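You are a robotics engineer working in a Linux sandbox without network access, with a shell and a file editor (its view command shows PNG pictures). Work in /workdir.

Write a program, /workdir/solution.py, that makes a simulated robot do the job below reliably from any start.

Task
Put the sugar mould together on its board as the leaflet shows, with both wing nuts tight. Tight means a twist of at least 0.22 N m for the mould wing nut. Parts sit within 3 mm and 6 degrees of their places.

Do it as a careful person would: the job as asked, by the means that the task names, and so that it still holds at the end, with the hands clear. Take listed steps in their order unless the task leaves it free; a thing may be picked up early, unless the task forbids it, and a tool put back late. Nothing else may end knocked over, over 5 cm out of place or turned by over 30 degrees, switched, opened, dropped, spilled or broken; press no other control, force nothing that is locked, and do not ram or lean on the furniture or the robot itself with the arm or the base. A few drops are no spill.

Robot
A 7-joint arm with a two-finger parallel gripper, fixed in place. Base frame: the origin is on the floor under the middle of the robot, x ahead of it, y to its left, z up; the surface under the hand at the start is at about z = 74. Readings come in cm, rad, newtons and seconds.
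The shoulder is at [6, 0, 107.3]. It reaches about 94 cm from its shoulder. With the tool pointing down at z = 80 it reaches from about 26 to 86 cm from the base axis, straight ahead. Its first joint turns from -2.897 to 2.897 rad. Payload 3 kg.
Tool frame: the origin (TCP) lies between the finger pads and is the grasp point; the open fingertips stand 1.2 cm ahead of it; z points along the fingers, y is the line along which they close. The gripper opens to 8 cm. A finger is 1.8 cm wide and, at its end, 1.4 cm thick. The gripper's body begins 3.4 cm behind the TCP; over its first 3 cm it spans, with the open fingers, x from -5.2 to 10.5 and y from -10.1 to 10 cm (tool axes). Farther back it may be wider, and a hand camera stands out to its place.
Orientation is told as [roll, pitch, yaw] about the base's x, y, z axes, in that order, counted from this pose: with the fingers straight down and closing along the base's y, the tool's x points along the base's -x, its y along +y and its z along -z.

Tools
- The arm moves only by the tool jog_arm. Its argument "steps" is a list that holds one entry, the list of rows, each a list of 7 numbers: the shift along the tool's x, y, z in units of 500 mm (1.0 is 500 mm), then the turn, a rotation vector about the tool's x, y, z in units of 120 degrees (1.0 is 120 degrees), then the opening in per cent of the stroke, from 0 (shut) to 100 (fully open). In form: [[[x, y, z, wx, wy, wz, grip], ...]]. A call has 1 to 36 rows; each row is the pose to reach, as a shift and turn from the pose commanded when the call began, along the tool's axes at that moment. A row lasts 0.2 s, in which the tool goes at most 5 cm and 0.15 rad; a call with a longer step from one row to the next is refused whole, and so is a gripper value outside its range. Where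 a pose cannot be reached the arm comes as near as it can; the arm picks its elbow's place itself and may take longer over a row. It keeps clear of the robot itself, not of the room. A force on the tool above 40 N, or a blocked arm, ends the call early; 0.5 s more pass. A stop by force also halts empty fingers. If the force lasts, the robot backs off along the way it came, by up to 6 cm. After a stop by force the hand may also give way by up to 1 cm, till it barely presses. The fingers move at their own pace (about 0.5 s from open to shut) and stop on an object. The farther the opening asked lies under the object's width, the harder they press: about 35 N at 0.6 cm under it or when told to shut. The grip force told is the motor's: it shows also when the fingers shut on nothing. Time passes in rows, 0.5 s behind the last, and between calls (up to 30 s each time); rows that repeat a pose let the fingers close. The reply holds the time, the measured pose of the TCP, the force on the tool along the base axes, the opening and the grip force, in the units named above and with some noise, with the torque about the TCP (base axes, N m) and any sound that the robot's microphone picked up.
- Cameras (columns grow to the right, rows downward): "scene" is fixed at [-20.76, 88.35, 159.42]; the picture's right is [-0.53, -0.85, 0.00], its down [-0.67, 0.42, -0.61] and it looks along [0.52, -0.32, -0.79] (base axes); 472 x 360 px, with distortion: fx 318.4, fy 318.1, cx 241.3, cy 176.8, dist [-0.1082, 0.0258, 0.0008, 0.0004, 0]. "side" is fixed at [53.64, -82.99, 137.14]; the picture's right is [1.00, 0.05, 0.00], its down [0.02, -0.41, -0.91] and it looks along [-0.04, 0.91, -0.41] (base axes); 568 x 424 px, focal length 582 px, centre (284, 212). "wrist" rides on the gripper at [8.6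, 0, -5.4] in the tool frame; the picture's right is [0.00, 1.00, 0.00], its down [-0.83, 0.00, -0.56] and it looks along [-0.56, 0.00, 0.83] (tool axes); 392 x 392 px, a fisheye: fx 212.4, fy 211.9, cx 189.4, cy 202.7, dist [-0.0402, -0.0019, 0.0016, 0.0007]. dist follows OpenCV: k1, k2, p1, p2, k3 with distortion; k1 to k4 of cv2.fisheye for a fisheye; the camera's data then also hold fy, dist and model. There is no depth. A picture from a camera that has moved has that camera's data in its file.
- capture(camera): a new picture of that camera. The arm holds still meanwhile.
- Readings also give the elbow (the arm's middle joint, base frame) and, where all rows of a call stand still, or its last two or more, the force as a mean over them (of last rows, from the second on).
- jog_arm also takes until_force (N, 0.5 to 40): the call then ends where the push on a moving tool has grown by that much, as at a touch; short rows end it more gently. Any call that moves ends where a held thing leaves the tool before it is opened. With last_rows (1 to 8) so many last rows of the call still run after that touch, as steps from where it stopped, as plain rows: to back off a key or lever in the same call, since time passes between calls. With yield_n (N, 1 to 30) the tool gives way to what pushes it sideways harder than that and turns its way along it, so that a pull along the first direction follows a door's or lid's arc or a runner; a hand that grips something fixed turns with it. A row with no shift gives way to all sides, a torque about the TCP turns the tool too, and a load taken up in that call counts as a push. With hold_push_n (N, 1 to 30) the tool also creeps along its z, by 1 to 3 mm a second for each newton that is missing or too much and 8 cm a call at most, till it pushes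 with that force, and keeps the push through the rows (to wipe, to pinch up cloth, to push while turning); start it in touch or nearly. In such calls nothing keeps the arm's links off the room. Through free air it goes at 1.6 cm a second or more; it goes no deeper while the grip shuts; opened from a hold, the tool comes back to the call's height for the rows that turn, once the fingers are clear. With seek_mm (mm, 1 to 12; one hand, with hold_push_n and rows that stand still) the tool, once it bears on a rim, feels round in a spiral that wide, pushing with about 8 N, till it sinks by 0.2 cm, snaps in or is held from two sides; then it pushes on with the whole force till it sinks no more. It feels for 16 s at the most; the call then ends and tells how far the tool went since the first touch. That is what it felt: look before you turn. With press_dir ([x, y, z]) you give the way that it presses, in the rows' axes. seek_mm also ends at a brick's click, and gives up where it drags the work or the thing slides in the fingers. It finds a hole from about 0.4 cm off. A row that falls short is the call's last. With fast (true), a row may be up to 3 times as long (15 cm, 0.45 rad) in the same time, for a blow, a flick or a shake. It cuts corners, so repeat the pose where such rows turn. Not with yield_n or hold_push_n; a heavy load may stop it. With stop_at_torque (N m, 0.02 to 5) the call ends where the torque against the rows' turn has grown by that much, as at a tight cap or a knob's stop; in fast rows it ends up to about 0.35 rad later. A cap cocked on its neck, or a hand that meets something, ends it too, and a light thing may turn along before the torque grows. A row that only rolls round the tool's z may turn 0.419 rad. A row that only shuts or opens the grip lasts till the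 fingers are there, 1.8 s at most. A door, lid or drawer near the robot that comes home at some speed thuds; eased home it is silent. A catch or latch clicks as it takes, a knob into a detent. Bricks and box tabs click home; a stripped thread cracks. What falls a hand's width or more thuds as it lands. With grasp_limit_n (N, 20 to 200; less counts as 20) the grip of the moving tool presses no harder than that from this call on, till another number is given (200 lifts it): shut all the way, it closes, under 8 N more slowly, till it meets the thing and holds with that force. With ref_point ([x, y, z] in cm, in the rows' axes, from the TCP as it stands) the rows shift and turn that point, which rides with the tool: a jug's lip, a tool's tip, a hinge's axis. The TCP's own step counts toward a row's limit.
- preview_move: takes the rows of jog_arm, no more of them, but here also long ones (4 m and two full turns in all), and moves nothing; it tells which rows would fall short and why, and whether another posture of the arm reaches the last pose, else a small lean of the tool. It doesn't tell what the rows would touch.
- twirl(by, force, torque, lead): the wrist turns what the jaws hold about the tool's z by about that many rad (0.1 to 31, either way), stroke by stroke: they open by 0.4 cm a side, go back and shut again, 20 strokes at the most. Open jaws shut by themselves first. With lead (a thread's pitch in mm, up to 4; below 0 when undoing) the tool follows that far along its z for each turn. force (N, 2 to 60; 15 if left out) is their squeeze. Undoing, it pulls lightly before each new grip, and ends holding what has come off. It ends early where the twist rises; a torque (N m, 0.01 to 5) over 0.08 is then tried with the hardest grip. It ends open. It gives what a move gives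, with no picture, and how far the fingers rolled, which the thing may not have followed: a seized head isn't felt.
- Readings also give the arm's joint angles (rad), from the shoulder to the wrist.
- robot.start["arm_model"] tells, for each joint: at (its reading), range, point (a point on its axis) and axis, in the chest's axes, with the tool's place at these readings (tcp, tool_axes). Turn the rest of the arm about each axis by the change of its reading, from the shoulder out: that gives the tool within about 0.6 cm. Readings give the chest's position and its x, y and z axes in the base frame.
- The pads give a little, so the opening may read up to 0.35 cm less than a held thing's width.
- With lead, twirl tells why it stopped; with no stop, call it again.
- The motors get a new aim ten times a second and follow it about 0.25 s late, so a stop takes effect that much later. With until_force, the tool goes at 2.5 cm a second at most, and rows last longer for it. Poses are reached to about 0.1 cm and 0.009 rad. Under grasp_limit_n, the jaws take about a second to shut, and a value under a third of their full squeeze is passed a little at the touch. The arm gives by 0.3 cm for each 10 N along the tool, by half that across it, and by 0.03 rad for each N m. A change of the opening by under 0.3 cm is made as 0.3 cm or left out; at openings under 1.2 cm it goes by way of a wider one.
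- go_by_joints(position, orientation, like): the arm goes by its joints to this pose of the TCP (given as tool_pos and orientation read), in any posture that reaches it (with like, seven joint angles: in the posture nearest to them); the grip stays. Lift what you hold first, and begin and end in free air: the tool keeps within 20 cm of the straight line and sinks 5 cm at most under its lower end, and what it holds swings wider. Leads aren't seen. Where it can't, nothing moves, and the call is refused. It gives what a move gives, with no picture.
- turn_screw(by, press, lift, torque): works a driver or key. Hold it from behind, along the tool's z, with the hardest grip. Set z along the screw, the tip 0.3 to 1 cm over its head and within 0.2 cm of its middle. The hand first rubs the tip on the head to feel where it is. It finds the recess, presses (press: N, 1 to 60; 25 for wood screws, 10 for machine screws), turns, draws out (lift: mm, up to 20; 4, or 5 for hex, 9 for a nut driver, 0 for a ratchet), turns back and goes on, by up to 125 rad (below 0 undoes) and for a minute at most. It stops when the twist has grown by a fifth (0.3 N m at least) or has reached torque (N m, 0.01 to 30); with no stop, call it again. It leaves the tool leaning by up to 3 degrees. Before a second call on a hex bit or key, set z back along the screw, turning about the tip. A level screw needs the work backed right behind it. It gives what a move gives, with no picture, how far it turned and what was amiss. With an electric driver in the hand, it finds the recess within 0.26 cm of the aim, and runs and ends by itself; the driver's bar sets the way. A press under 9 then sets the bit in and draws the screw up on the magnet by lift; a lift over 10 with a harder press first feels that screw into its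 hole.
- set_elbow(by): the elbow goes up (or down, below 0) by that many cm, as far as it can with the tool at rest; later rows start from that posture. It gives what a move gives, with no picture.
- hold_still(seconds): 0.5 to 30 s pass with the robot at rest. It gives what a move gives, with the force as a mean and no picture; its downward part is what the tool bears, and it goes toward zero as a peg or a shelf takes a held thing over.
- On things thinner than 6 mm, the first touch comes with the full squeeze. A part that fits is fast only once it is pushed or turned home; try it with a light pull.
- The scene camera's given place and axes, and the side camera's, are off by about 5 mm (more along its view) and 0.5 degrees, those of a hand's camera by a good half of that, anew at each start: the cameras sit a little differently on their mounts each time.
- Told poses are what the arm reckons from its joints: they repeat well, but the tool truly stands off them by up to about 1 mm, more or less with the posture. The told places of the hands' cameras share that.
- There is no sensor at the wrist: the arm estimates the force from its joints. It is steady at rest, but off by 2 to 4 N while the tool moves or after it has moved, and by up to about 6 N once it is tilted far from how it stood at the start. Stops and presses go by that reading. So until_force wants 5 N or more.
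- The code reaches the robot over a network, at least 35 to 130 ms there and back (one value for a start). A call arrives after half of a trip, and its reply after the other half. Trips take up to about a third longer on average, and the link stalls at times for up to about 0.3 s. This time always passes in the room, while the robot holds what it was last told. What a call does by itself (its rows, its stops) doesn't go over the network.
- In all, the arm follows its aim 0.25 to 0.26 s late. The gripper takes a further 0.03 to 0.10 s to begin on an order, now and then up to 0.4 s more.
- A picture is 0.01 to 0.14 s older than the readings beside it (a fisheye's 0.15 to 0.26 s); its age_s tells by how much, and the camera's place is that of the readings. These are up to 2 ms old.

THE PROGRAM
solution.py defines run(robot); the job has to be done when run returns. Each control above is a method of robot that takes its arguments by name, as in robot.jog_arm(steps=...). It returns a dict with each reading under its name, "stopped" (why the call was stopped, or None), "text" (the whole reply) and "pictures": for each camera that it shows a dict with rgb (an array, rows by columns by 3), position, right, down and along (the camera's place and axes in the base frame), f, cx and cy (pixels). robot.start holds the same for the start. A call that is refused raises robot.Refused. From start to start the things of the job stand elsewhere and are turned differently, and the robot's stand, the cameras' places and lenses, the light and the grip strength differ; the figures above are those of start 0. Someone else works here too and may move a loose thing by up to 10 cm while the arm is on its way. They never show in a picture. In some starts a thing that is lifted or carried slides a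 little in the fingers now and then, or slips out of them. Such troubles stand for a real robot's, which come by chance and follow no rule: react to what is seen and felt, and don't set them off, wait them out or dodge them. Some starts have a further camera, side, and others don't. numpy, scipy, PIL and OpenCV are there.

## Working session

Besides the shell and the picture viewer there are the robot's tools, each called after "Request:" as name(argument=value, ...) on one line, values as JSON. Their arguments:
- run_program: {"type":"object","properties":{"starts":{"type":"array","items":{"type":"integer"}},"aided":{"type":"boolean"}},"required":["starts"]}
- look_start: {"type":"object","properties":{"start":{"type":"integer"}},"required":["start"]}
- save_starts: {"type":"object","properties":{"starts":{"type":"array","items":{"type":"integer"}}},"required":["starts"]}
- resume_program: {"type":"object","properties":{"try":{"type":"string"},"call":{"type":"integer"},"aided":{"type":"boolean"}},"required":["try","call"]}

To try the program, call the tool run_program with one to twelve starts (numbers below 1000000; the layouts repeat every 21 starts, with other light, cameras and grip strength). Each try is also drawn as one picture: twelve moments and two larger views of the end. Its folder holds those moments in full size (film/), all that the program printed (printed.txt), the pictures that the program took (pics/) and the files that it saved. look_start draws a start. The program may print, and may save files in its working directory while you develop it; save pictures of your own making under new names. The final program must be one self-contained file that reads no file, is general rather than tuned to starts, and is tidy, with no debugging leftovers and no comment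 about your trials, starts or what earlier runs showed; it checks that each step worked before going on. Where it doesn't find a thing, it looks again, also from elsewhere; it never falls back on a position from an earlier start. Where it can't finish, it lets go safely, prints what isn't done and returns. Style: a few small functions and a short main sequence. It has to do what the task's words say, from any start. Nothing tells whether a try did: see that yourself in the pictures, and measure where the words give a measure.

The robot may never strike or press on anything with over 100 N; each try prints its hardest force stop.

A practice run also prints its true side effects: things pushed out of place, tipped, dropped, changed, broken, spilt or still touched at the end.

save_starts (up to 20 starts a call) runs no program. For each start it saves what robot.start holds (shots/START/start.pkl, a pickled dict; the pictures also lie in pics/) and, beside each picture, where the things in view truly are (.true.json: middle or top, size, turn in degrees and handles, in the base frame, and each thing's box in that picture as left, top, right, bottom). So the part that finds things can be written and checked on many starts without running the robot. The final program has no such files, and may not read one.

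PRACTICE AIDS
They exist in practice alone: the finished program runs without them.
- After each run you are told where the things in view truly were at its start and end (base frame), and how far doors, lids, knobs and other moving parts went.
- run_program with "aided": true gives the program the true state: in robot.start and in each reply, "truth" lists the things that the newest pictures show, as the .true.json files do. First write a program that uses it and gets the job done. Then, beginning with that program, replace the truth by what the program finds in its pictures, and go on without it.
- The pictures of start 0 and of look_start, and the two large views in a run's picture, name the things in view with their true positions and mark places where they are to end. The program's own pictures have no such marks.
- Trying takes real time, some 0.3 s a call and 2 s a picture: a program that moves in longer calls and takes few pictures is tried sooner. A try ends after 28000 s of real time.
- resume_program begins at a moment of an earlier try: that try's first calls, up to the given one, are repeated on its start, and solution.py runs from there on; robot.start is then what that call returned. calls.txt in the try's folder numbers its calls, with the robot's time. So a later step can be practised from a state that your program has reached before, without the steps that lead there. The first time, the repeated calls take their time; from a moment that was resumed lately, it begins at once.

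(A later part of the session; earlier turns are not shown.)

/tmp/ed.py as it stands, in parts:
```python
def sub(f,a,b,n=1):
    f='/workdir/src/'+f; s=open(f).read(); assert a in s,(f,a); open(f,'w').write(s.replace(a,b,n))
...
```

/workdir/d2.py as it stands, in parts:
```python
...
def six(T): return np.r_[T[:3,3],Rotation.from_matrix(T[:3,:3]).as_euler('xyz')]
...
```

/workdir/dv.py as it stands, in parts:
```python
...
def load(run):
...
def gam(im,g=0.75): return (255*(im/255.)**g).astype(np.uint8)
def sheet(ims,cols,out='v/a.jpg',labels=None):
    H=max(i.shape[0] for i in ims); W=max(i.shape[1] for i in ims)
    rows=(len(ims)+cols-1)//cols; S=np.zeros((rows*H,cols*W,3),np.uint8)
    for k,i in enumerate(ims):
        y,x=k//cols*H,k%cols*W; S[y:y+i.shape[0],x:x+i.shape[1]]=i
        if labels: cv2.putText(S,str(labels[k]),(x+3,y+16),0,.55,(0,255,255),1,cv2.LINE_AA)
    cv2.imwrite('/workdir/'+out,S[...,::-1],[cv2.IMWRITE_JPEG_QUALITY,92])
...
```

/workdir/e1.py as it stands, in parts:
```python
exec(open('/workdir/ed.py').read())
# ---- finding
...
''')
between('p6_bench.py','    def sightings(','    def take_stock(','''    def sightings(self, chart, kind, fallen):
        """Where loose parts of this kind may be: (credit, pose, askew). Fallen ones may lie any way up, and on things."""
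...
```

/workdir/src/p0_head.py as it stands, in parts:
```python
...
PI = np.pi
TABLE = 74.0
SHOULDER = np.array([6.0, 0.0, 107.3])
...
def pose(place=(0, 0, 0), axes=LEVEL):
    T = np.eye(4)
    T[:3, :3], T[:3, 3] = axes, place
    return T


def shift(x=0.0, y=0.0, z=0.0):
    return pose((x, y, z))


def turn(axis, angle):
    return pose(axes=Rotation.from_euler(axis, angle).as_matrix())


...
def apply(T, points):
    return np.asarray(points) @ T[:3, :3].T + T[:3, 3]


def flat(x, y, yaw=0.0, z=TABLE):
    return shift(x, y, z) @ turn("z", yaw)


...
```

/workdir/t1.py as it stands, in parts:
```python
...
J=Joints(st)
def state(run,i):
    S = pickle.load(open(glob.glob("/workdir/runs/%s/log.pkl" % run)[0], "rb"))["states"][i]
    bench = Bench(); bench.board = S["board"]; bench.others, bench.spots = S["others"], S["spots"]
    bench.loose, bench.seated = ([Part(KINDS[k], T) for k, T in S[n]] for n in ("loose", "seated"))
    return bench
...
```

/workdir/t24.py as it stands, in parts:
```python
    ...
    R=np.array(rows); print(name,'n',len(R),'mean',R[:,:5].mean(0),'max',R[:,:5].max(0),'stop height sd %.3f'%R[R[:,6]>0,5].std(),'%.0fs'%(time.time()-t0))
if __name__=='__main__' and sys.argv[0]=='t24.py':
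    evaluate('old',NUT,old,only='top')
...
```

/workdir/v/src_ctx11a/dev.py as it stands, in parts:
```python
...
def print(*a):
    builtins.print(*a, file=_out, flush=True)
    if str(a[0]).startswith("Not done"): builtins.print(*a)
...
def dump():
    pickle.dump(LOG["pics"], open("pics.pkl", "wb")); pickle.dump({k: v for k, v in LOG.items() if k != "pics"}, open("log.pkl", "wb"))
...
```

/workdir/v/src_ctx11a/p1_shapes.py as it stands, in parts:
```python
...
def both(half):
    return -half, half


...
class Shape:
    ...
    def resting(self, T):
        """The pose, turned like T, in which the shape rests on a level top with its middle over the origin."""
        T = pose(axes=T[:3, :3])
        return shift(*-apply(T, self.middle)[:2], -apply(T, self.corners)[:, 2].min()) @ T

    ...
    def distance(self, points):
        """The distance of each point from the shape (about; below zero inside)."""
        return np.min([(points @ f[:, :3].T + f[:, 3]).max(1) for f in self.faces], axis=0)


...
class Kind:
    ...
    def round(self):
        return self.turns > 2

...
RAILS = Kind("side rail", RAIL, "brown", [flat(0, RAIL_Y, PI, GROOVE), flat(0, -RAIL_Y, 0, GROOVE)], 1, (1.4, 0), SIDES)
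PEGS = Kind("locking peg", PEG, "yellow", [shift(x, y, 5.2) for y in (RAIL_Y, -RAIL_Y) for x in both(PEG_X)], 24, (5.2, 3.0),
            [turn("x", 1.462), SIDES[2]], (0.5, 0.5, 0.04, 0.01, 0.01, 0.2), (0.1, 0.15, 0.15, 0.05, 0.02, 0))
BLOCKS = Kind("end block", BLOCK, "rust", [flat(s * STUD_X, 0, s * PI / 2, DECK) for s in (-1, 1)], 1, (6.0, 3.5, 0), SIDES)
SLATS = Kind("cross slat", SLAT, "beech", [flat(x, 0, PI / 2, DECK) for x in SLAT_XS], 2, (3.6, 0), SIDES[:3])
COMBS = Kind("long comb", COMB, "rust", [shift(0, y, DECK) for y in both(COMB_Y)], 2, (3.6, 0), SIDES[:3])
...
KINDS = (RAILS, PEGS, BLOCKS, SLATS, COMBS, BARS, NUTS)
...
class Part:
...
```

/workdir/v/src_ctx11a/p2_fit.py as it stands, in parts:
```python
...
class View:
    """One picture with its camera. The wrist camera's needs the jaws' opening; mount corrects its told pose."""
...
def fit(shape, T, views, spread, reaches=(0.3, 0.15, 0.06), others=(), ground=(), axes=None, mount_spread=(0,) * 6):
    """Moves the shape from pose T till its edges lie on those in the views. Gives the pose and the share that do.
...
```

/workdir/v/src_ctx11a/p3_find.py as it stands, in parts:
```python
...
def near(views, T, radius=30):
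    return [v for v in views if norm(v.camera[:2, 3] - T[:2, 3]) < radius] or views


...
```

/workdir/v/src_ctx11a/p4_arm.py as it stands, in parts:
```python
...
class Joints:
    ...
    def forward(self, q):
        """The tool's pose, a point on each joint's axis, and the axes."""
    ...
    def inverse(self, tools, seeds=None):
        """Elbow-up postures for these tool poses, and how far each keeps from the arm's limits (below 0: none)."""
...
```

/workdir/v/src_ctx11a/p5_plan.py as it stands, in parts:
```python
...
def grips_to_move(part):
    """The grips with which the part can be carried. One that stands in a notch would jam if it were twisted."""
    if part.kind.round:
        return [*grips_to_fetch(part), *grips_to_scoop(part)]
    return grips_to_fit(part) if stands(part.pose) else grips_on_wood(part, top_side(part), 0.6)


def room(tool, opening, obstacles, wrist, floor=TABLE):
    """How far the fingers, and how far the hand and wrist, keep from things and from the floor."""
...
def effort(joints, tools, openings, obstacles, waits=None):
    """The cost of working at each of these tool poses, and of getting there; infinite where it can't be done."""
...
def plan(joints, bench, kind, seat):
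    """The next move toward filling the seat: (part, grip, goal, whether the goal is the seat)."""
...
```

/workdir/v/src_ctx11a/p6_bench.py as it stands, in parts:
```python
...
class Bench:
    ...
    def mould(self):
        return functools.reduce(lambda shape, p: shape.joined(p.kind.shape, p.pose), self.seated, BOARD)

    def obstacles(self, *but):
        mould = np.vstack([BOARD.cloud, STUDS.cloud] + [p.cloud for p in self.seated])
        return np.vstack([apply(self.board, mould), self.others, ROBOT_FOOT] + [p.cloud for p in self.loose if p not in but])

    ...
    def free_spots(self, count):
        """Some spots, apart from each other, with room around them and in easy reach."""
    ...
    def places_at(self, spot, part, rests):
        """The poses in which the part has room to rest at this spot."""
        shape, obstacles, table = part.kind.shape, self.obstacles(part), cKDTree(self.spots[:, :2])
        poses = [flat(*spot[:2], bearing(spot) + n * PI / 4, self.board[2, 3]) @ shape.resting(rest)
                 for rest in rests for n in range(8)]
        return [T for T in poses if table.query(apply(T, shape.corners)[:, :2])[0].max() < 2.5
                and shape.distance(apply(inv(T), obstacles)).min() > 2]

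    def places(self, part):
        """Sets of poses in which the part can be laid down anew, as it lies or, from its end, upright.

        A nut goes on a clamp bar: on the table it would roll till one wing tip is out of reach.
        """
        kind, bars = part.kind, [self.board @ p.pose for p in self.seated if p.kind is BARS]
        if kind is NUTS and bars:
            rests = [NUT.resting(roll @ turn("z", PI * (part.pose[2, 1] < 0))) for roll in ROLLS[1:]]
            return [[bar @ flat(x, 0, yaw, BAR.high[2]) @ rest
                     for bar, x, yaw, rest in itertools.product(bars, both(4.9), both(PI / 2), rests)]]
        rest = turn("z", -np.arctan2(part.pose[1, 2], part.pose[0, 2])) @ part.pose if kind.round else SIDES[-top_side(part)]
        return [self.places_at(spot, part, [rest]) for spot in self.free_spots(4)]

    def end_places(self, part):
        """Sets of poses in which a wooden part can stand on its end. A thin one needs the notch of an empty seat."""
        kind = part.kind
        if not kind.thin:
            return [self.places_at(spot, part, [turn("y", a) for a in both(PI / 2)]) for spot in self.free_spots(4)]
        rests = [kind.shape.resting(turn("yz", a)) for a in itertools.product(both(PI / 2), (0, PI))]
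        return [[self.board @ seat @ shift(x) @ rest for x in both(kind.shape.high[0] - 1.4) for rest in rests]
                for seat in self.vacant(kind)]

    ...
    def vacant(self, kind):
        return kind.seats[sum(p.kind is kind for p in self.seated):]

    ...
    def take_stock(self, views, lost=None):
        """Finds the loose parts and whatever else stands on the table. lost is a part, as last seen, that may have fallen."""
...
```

View /workdir/runs/071_start136/film.png

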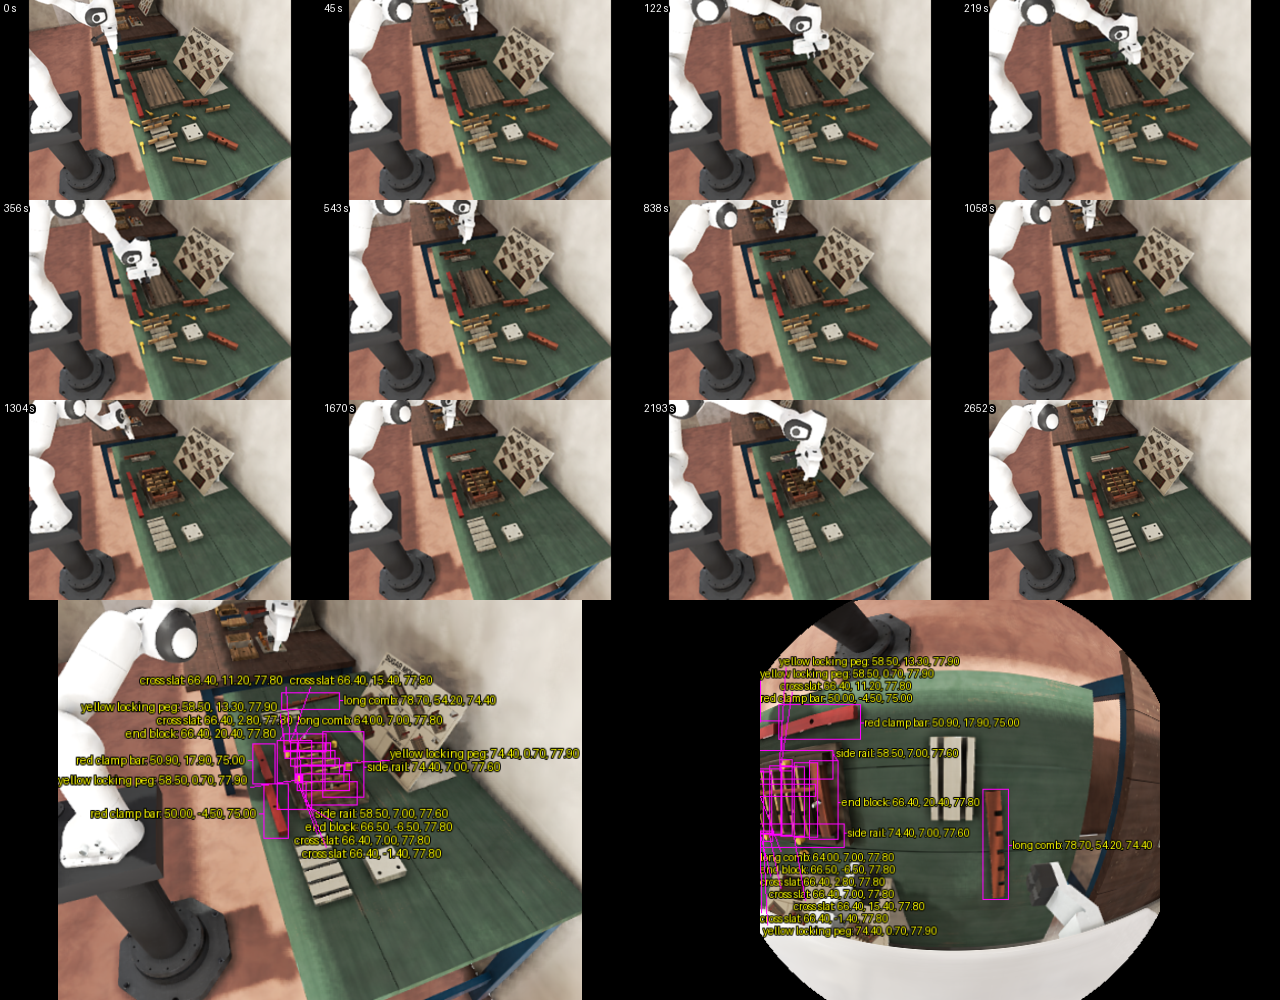

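```bash
cd /workdir; cat > t43.py <<'E'
import sys,glob,cv2,numpy as np
from dv import sheet,gam
ims=[];L=[]
for d in sorted(glob.glob('runs/%s_start*'%sys.argv[1])):
    if d[-3:] in sys.argv[2:]: continue
    im=cv2.imread(d+'/film.png')[...,::-1]
    fs=sorted(glob.glob(d+'/pics/*wrist.png'),key=lambda f:int(f.split('/')[-1].split('_')[0]))
    a=cv2.imread(fs[-1])[...,::-1][:300]
    ims.append(cv2.resize(gam(a),None,fx=1.25,fy=1.25,interpolation=cv2.INTER_CUBIC)); L.append(d[-3:])
sheet(ims,3,labels=L)
E
python t43.py 071 136
```

```text
(no output)
```

View /workdir/v/a.jpg

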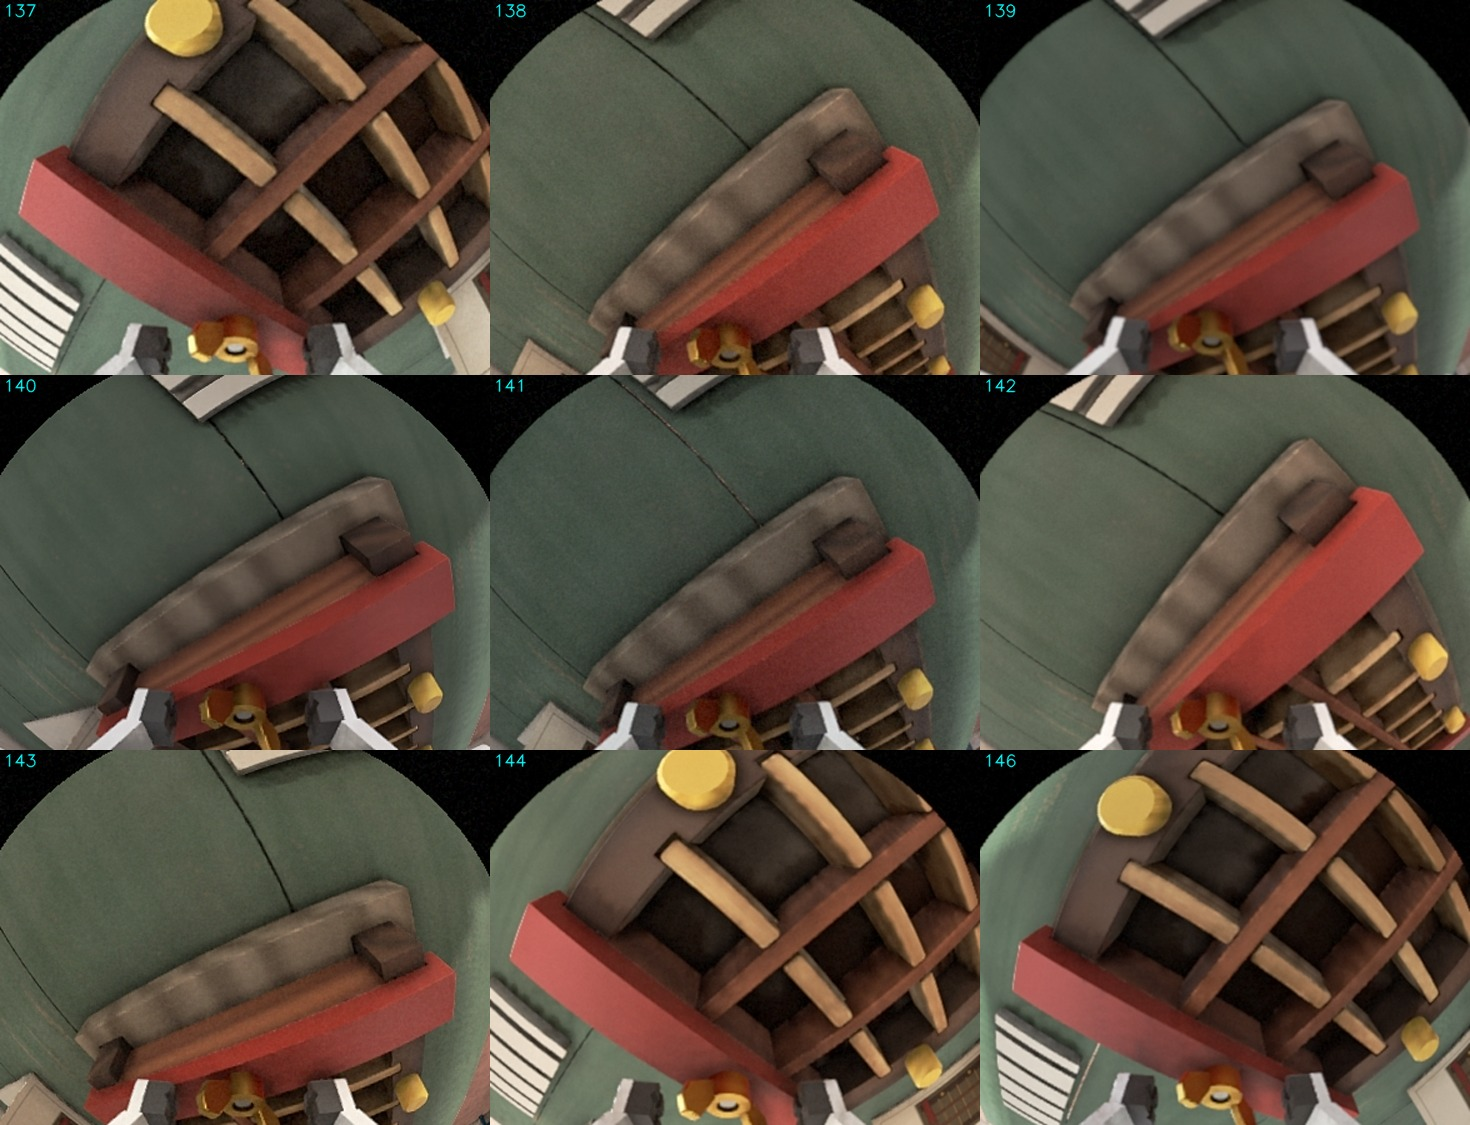

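```bash
cd /workdir; cat > t44.py <<'E'
import sys,glob,cv2,numpy as np,json,re
from dv import sheet,gam
ims=[];L=[]
for d in sorted(glob.glob('runs/%s_start*'%sys.argv[1])):
    if d[-3:] in sys.argv[2:]: continue
    a=cv2.imread(sorted(glob.glob(d+'/film/*.png'))[-1])[...,::-1]
    f=a.astype(float); red=(f[...,0]>1.9*f[...,1])&(f[...,0]>1.9*f[...,2])&(f[...,0]>70)
    y,x=np.unravel_index(cv2.GaussianBlur(red.astype(np.float32),(0,0),22).argmax(),red.shape)
    w=int(a.shape[1]*.15); c=cv2.getRectSubPix(np.ascontiguousarray(a),(2*w,int(1.6*w)),(float(x),float(y)))
    ims.append(cv2.resize(gam(c),(440,352),interpolation=cv2.INTER_CUBIC)); L.append(d[-3:])
print(a.shape); sheet(ims,3,labels=L)
E
python t44.py 071 136
```

```text
(400, 640, 3)
```

View /workdir/v/a.jpg

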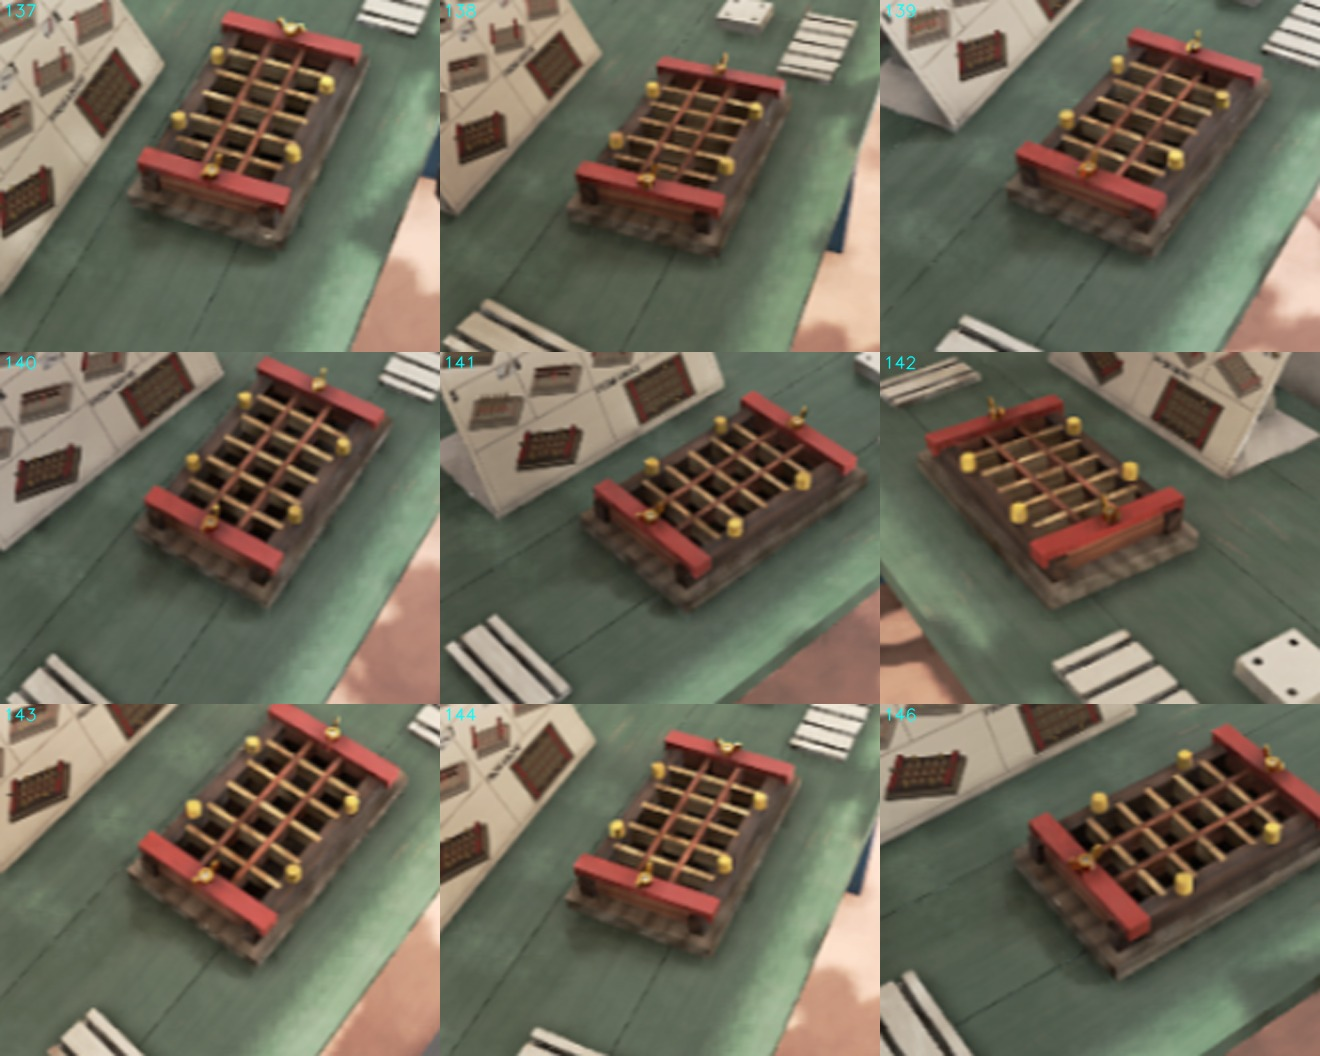

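```bash
cd /workdir; cat t1.py | head -30; cat > t45.py <<'E'
"offline: stock and plan from the last survey of a run without logs"
exec(open('t1.py').read())
def trace(*a): pass
def pics(run):
    out=[]
    for f in sorted(glob.glob(f'runs/{run}/pics/*wrist.json'),key=lambda f:int(f.split('/')[-1].split('_')[0])):
        p=json.load(open(f)); p['n']=int(f.split('/')[-1].split('_')[0]); p['file']=f[:-4]+'png'; out.append(p)
    return out
def view(p,o=8.0):
    p['rgb']=cv2.imread(p['file'])[...,::-1]; return View(p,o)
if __name__=='__main__':
    P=pics('071_start136'); V=[view(p) for p in P[-13:]]
    b=Bench(); b.board=flat(66.45,7.0,-PI/2,74.02)
    for k,n in ((RAILS,2),(PEGS,4),(BLOCKS,2),(SLATS,5),(COMBS,1)): b.seated+=[Part(k,T) for T in k.seats[:n]]
    b.board,sh=fit(b.mould(),b.board,near(V,b.board),(1,1,0,0,0,.05),(1,.5,.2,.08),ground=['table'],mount_spread=(.3,.3,.3,.01,.01,.01)); print(sh,six(b.board))
    for v in V: v.mount=near(V,b.board)[0].mount
    b.take_stock(V,Part(COMBS,shift(60,50,90)))
    for p in b.loose: print(p.kind.name,apply(p.pose,p.kind.shape.middle),p.pose[2,:3])
    pickle.dump(dict(board=b.board,others=b.others,spots=b.spots,loose=[(KINDS.index(p.kind),p.pose) for p in b.loose],seated=[(KINDS.index(p.kind),p.pose) for p in b.seated]),open('v/s136.pkl','wb'))
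    try: print(plan(J,b,COMBS,COMBS.seats[1]))
    except Mishap as e: print(e)
E
time python t45.py
```

```text
exec(open('d2.py').read())
st=pickle.load(open('shots/0/start.pkl','rb'))
J=Joints(st)
def state(run,i):
    S = pickle.load(open(glob.glob("/workdir/runs/%s/log.pkl" % run)[0], "rb"))["states"][i]
    bench = Bench(); bench.board = S["board"]; bench.others, bench.spots = S["others"], S["spots"]
    bench.loose, bench.seated = ([Part(KINDS[k], T) for k, T in S[n]] for n in ("loose", "seated"))
    return bench
if sys.argv[0]=='t1.py':
  for s in (43,49,51,44,45,55,42):
    b=state('017_start%d'%s,-1)
    for seat in NUTS.seats:
        p,g,goal,direct=plan(J,b,NUTS,seat); T=p.pose@g.hold; U=goal@g.hold
        print(s,direct,'%.1f'%g.cost,'pick z,x',T[2,2].round(2),T[2,0].round(2),'set',(inv(b.board)@U)[:3,2].round(2),U[2,0].round(2)); b.loose.remove(p)
0.7103990821929034 [66.134  6.851 74.02   0.     0.    -1.57 ]
clamp bar [50.595 17.748 75.074] [-0.     0.002  1.   ]
wing nut [81.117  7.618 74.843] [0.005 1.    0.022]
clamp bar [49.659 -4.617 75.066] [ 0.    -0.001  1.   ]
wing nut [ 67.557 -18.939  74.875] [-0.009  0.999  0.041]
long comb [78.41  54.05  74.369] [-0.004  1.     0.001]
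no way was found to take the long comb
real	0m40.618s
user	0m46.187s
sys	0m0.200s
```

```bash
cd /workdir; cat > t46.py <<'E'
exec(open('t1.py').read())
def trace(*a): pass
def load136():
    S=pickle.load(open('v/s136.pkl','rb')); b=Bench(); b.board,b.others,b.spots=S['board'],S['others'],S['spots']
    b.loose,b.seated=([Part(KINDS[k],T) for k,T in S[n]] for n in('loose','seated')); return b
if __name__=='__main__':
    b=load136(); p=b.loose[-1]; ob=b.obstacles(p); G=sorted(grips_to_move(p),key=lambda g:g.cost)
    G=[g for g in G if norm((p.pose@g.come)[:2,3]-SHOULDER[:2])<86 and g.cost<9]
    tools=p.pose@[g.come for g in G]; q,m=J.inverse(tools); e=effort(J,tools,[g.opening for g in G],ob,p.pose@[g.wait for g in G])
    print(len(G),(m>.03).sum(),np.isfinite(e).sum())
    W=J.forward(q)[1][:,5]
    for i in np.flatnonzero(m>.03)[:14]: print('%.1f m %.2f e %.1f'%(G[i].cost,m[i],e[i]),tools[i][:3,3],tools[i][:3,2],np.round(room(tools[i],G[i].opening,ob,W[i]),2))
    print(b.free_spots(4)); print([len(x) for x in b.places(p)])
E
python t46.py
```

```text
268 79 12
3.0 m 0.21 e 1.7 [72.172 53.202 75.598] [ 0.382  0.051 -0.923] [0.15 1.16]
3.2 m 0.21 e 1.7 [72.172 53.202 75.598] [ 0.382  0.051 -0.923] [0.15 1.16]
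3.4 m 0.42 e inf [72.172 53.203 75.663] [ 0.556  0.075 -0.828] [ 0.15 -0.35]
3.6 m 0.42 e inf [72.172 53.203 75.663] [ 0.556  0.075 -0.828] [ 0.15 -0.35]
3.8 m 0.38 e 1.7 [68.208 52.664 75.49 ] [ 0.193  0.026 -0.981] [0.11 2.72]
4.0 m 0.38 e 1.2 [68.208 52.664 75.49 ] [ 0.193  0.026 -0.981] [0.17 2.72]
4.2 m 0.54 e 1.5 [68.209 52.664 75.613] [ 0.382  0.051 -0.923] [0.11 0.76]
4.4 m 0.54 e 1.2 [68.209 52.664 75.613] [ 0.382  0.051 -0.923] [0.16 0.76]
4.6 m 0.41 e inf [72.173 53.203 75.758] [ 0.363  0.197 -0.911] [-0.27  0.91]
4.6 m 0.57 e inf [68.209 52.664 75.678] [ 0.556  0.075 -0.828] [ 0.11 -0.33]
4.8 m 0.41 e inf [72.173 53.203 75.758] [ 0.363  0.197 -0.911] [-0.21  0.91]
4.8 m 0.57 e inf [68.209 52.664 75.678] [ 0.556  0.075 -0.828] [ 0.16 -0.33]
5.0 m 0.32 e inf [72.173 53.203 75.823] [ 0.574 -0.055 -0.817] [-0.27 -0.4 ]
5.0 m 0.45 e inf [72.173 53.203 75.823] [ 0.539  0.205 -0.817] [-0.27 -0.4 ]
[array([59.124, 32.848, 74.02 ]), array([ 82.144, -20.143,  74.02 ]), array([ 55.154, -46.153,  74.02 ]), array([56.114, 58.847, 74.02 ])]
[0, 0, 0, 0]
```

```bash
cd /workdir; cat > t47.py <<'E'
__name__='x'; exec(open('t46.py').read())
b=load136(); p=b.loose[-1]; ob=b.obstacles(p)
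im=np.full((760,900,3),255,np.uint8); px=lambda q:(int(450-(q[1]-5)*6),int(740-(q[0]-10)*6))
for q in b.spots: cv2.circle(im,px(q),2,(0,170,0),-1)
for q in ob: cv2.circle(im,px(q),1,(0,0,0),-1)
for q in p.cloud: cv2.circle(im,px(q),1,(0,0,255),-1)
for q in b.free_spots(4): cv2.circle(im,px(q),6,(255,0,0),-1)
cv2.imwrite('v/a.jpg',im[100:640])
E
python t47.py
```

```text
(no output)
```

View /workdir/v/a.jpg

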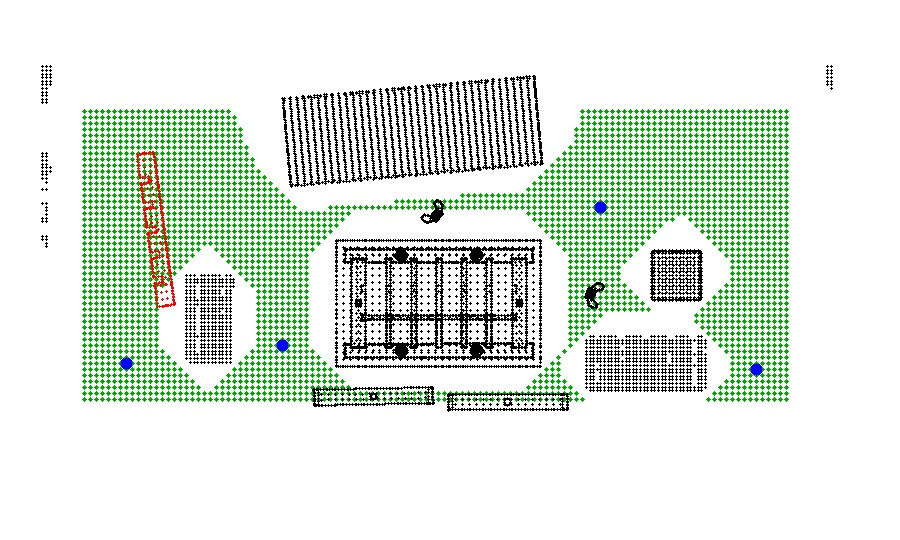

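```bash
cd /workdir; python - <<'E'
exec(open('/workdir/ed.py').read())
sub('p6_bench.py','''    def places(self, part):
''','''    def table_places(self, part, rests):
        """A set of such poses for each of the four best spots that have any."""
        return list(itertools.islice(filter(None, (self.places_at(spot, part, rests) for spot in self.free_spots(12))), 4))

    def places(self, part):
''')
sub('p6_bench.py','return [self.places_at(spot, part, [rest]) for spot in self.free_spots(4)]','return self.table_places(part, [rest])')
sub('p6_bench.py','return [self.places_at(spot, part, [turn("y", a) for a in both(PI / 2)]) for spot in self.free_spots(4)]','return self.table_places(part, [turn("y", a) for a in both(PI / 2)])')
E
cat > t48.py <<'E'
"random drops, offline chains"
__name__='x'; exec(open('t46.py').read())
def chain(b,kind):
    out=[]
    for _ in range(8):
        try: p,g,goal,direct=plan(J,b,kind,b.vacant(kind)[0])
        except Mishap as e: return out+['FAIL']
        out.append('direct' if direct else ('relay' if p.kind is kind else 'clear') if g.width else 'slide')
        if direct: return out
        p.pose=goal
    return out+['LOOP']
if sys.argv[1]=='136':
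    t0=time.time(); print(chain(load136(),COMBS),time.time()-t0); sys.exit()
rng=np.random.default_rng(int(sys.argv[1])); T0=time.time()
runs=[d[5:] for d in glob.glob('runs/0*_start*') if int(d[5:8]) in (49,52,54,62)]
while time.time()-T0<float(sys.argv[2]):
    r=runs[rng.integers(len(runs))]; SS=pickle.load(open('runs/%s/log.pkl'%r,'rb'))['states']
    kind=KINDS[rng.choice([0,0,1,2,3,4,4,5,5,6])]; ok=[]
    for i,S in enumerate(SS):
        n=[sum(k==j for k,_ in S['seated']) for j in range(7)]; cur=[j for j in range(7) if n[j]<len(KINDS[j].seats)][0]
        if KINDS[cur] is kind and n[cur]==len(kind.seats)-1: ok.append(i)
    if not ok: continue
    b=state(r,ok[0]); ps=[p for p in b.loose if p.kind is kind]
    if len(ps)!=1: continue
    p=ps[0]; ob=b.obstacles(p); ob=ob[ob[:,2]<TABLE+4]; hull=ConvexHull(b.spots[:,:2]).equations
    for _ in range(200):
        u=rng.uniform(0,1)**2; c=(1-u)*p.pose[:2,3]+u*b.board[:2,3]+rng.normal(0,7,2)
        T=flat(*c,rng.uniform(0,2*PI),b.board[2,3])@kind.shape.resting(kind.rests[rng.integers(len(kind.rests))])
        low=ob.copy(); low[:,2]=TABLE+.4
        if kind.shape.distance(apply(inv(T),low)).min()>.2 and (hull[:,:2]@c+hull[:,2]).max()<3 and norm(c-SHOULDER[:2])<92: break
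    else: continue
    p.pose=T; t0=time.time(); S=dict(board=b.board,others=b.others,spots=b.spots,loose=[(KINDS.index(q.kind),q.pose) for q in b.loose],seated=[(KINDS.index(q.kind),q.pose) for q in b.seated])
    res=chain(b,kind); tag='%s_%d'%(sys.argv[1],time.time()-T0)
    if res[-1]!='direct': pickle.dump(S,open('v/f_%s.pkl'%tag,'wb'))
    print(tag,r,kind.name,'at',apply(inv(b.board),np.r_[c,74])[:2].round(0),'r %.0f'%norm(c-SHOULDER[:2]),'up',T[2,:3].round(1),' '.join(res),'%.0fs'%(time.time()-t0),flush=True)
E
export OMP_NUM_THREADS=1 OPENBLAS_NUM_THREADS=1; python t48.py 136; (python t48.py 1 330 > v/r1.txt 2>&1 &) ; python t48.py 2 330 > v/r2.txt 2>&1; sleep 20; cat v/r1.txt v/r2.txt | wc -l; cat v/r1.txt v/r2.txt | grep -v 'direct [0-9]*s$' | cut -c1-170
```

```text
['relay', 'relay', 'relay', 'relay', 'relay', 'relay', 'relay', 'relay', 'LOOP'] 65.96154165267944
35
1_70 062_start127 locking peg at [32. -5.] r 50 up [ 0.  0. -1.] relay relay relay relay relay relay relay relay LOOP 11s
1_274 049_start94 long comb at [-28.  -2.] r 68 up [0. 1. 0.] relay relay relay relay relay relay relay relay LOOP 64s
1_332 049_start101 wing nut at [13. 27.] r 72 up [ 0.   0.9 -0.5] FAIL 57s
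2_13 054_start121 locking peg at [30.  6.] r 61 up [ 0.  0. -1.] relay relay relay relay relay relay relay relay LOOP 14s
2_96 049_start103 clamp bar at [12. -9.] r 39 up [0. 0. 1.] FAIL 79s
2_210 049_start98 end block at [11. 27.] r 80 up [ 0. -1. -0.] FAIL 114s
```

```bash
cd /workdir; cat v/r1.txt v/r2.txt | cut -c1-150; cat > t49.py <<'E'
__name__='x'; exec(open('t46.py').read())
def loadf(n):
    S=pickle.load(open('v/%s.pkl'%n,'rb')); b=Bench(); b.board,b.others,b.spots=S['board'],S['others'],S['spots']
    b.loose,b.seated=([Part(KINDS[k],T) for k,T in S[n]] for n in('loose','seated')); return b
if sys.argv[0]=='t49.py':
  for n in sys.argv[2:]:
    b=loadf(n); kind=[k for k in KINDS if b.vacant(k)][0]
    for _ in range(int(sys.argv[1])):
        t0=time.time()
        try: p,g,goal,direct=plan(J,b,kind,b.vacant(kind)[0])
        except Mishap as e: print(n,e); break
        print(n,p.kind.name,'direct' if direct else 'relay' if g.width else 'SLIDE','cost %.1f w %.1f'%(g.cost,g.width),'at',apply(inv(b.board),p.pose[:3,3]).round(1),'to',apply(inv(b.board),goal[:3,3]).round(1),'up',goal[2,:3].round(1),'x',(inv(b.board)@goal)[:3,0].round(1),'r %.0f'%norm(goal[:2,3]-SHOULDER[:2]),'%.0fs'%(time.time()-t0),flush=True)
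        if direct: break
        p.pose=goal
E
export OMP_NUM_THREADS=1 OPENBLAS_NUM_THREADS=1; python t49.py 3 s136 f_1_70 & python t49.py 3 f_1_274 > v/r3.txt; wait; cat v/r3.txt
```

```text
1_3 049_start103 long comb at [-33.  -9.] r 55 up [0. 1. 0.] relay direct 3s
1_3 062_start128 side rail at [-32.  -9.] r 57 up [0. 0. 1.] direct 0s
1_11 054_start123 cross slat at [22. 19.] r 72 up [0. 1. 0.] relay direct 8s
1_12 062_start127 wing nut at [22. 12.] r 65 up [0. 0. 1.] direct 1s
1_43 062_start129 wing nut at [32.  1.] r 58 up [0.3 1.  0. ] relay direct 31s
1_50 054_start118 clamp bar at [ -2. -16.] r 38 up [0. 1. 0.] relay direct 7s
1_59 062_start134 clamp bar at [ -2. -16.] r 37 up [0. 1. 0.] relay direct 9s
1_70 062_start127 locking peg at [32. -5.] r 50 up [ 0.  0. -1.] relay relay relay relay relay relay relay relay LOOP 11s
1_70 052_start113 long comb at [-53.   4.] r 86 up [0. 0. 1.] direct 0s
1_96 062_start130 wing nut at [20. 13.] r 65 up [-0.3  1.   0. ] relay direct 26s
1_96 054_start123 long comb at [-50.  -1.] r 80 up [0. 0. 1.] direct 0s
1_102 052_start109 clamp bar at [  5. -13.] r 41 up [0. 1. 0.] relay direct 6s
1_102 054_start117 clamp bar at [ 18. -18.] r 35 up [0. 0. 1.] direct 0s
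1_102 049_start103 side rail at [-47.   4.] r 74 up [0. 0. 1.] direct 0s
1_136 049_start95 wing nut at [21.  0.] r 48 up [0.3 1.  0. ] relay direct 33s
1_137 062_start134 clamp bar at [ 10. -17.] r 31 up [0. 0. 1.] direct 1s
1_158 052_start112 side rail at [-26.  -7.] r 62 up [ 0. -1. -0.] relay direct 21s
1_159 062_start127 wing nut at [25. 12.] r 65 up [0. 0. 1.] direct 1s
1_186 052_start108 side rail at [-24.   7.] r 69 up [ 0. -1. -0.] relay direct 27s
1_210 052_start112 side rail at [-53.   7.] r 92 up [ 0.  0. -1.] relay direct 24s
1_210 052_start111 side rail at [-34. -10.] r 62 up [0. 0. 1.] direct 0s
1_211 054_start120 cross slat at [28.  0.] r 55 up [0. 0. 1.] direct 1s
1_274 049_start94 long comb at [-28.  -2.] r 68 up [0. 1. 0.] relay relay relay relay relay relay relay relay LOOP 64s
1_275 052_start110 end block at [18. 14.] r 61 up [0. 0. 1.] direct 0s
1_332 049_start101 wing nut at [13. 27.] r 72 up [ 0.   0.9 -0.5] FAIL 57s
2_13 054_start121 locking peg at [30.  6.] r 61 up [ 0.  0. -1.] relay relay relay relay relay relay relay relay LOOP 14s
2_16 049_start96 long comb at [-19.   4.] r 64 up [ 0.  0. -1.] relay direct 3s
2_96 049_start103 clamp bar at [12. -9.] r 39 up [0. 0. 1.] FAIL 79s
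2_210 049_start98 end block at [11. 27.] r 80 up [ 0. -1. -0.] FAIL 114s
2_211 049_start99 cross slat at [ 24. -19.] r 36 up [0. 0. 1.] direct 1s
2_211 054_start122 side rail at [-31.  11.] r 71 up [0. 0. 1.] direct 0s
2_217 054_start120 clamp bar at [  7. -19.] r 34 up [ 0.  0. -1.] relay direct 6s
2_260 049_start103 clamp bar at [ -3. -13.] r 35 up [0. 1. 0.] relay direct 43s
2_287 054_start115 side rail at [-23.  -7.] r 62 up [0. 1. 0.] relay direct 27s
2_427 052_start111 cross slat at [ 12. -13.] r 35 up [0. 0. 1.] slide relay direct 140s
s136 long comb relay cost 3.0 w 2.8 at [-48.6  12.1   0.3] to [38.5 21.3  0.4] up [0. 1. 0.] x [0.9 0.4 0. ] r 87 11s
s136 long comb relay cost 3.0 w 2.8 at [38.5 21.3  0.4] to [51.6  0.8  0.4] up [0. 1. 0.] x [-0.1  1.   0. ] r 76 11s
s136 long comb relay cost 3.0 w 2.8 at [51.6  0.8  0.4] to [38.5 21.3  0.4] up [0. 1. 0.] x [0.9 0.4 0. ] r 87 11s
f_1_70 locking peg relay cost 2.4 w 0.9 at [31.6 -4.9  1.6] to [-27.   -6.    1.6] up [ 0.  0. -1.] x [ 1. -0.  0.] r 63 2s
f_1_70 locking peg relay cost 2.4 w 0.9 at [-27.   -6.    1.6] to [51.  17.   1.6] up [ 0.  0. -1.] x [0.9 0.3 0. ] r 78 2s
f_1_70 locking peg relay cost 2.4 w 0.9 at [51.  17.   1.6] to [-27.   -6.    1.6] up [ 0.  0. -1.] x [ 1. -0.  0.] r 63 2s
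f_1_274 long comb relay cost 2.6 w 2.8 at [-29.4  -1.6   0.4] to [-51.4   3.1   0.4] up [0. 1. 0.] x [0.1 1.  0. ] r 86 16s
f_1_274 long comb relay cost 3.0 w 2.8 at [-51.4   3.1   0.4] to [38.4 21.3  0.4] up [0. 1. 0.] x [ 0.9  0.4 -0. ] r 88 11s
f_1_274 long comb relay cost 3.0 w 2.8 at [38.4 21.3  0.4] to [-51.4   3.1   0.4] up [0. 1. 0.] x [0.1 1.  0. ] r 86 11s
```

```bash
cd /workdir; cmp solution.py v/final_a.py && echo same; wc solution.py; ls
```

```text
same
 1550 10660 79467 solution.py
cal.pkl
d2.py
dv.py
e1.py
ed.py
find_test.py
found.pkl
mk.sh
mkf.sh
pics
plan_test.py
runs
shots
show.py
sm.py
solution.py
src
start0
t1.py
t10.py
t11.py
t12.py
t13.py
t14.py
t15.py
t16.py
t17.py
t18.py
t19.py
t2.py
t20.py
t21.py
t22.py
t23.py
t24.py
t25.py
t26.py
t27.py
t28.py
t29.py
t3.py
t30.py
t31.py
t32.py
t33.py
t34.py
t4.py
t40.py
t41.py
t42.py
t43.py
t44.py
t45.py
t46.py
t47.py
t48.py
t49.py
t5.py
t6.py
t7.py
t8.py
t9.py
up.py
v
```

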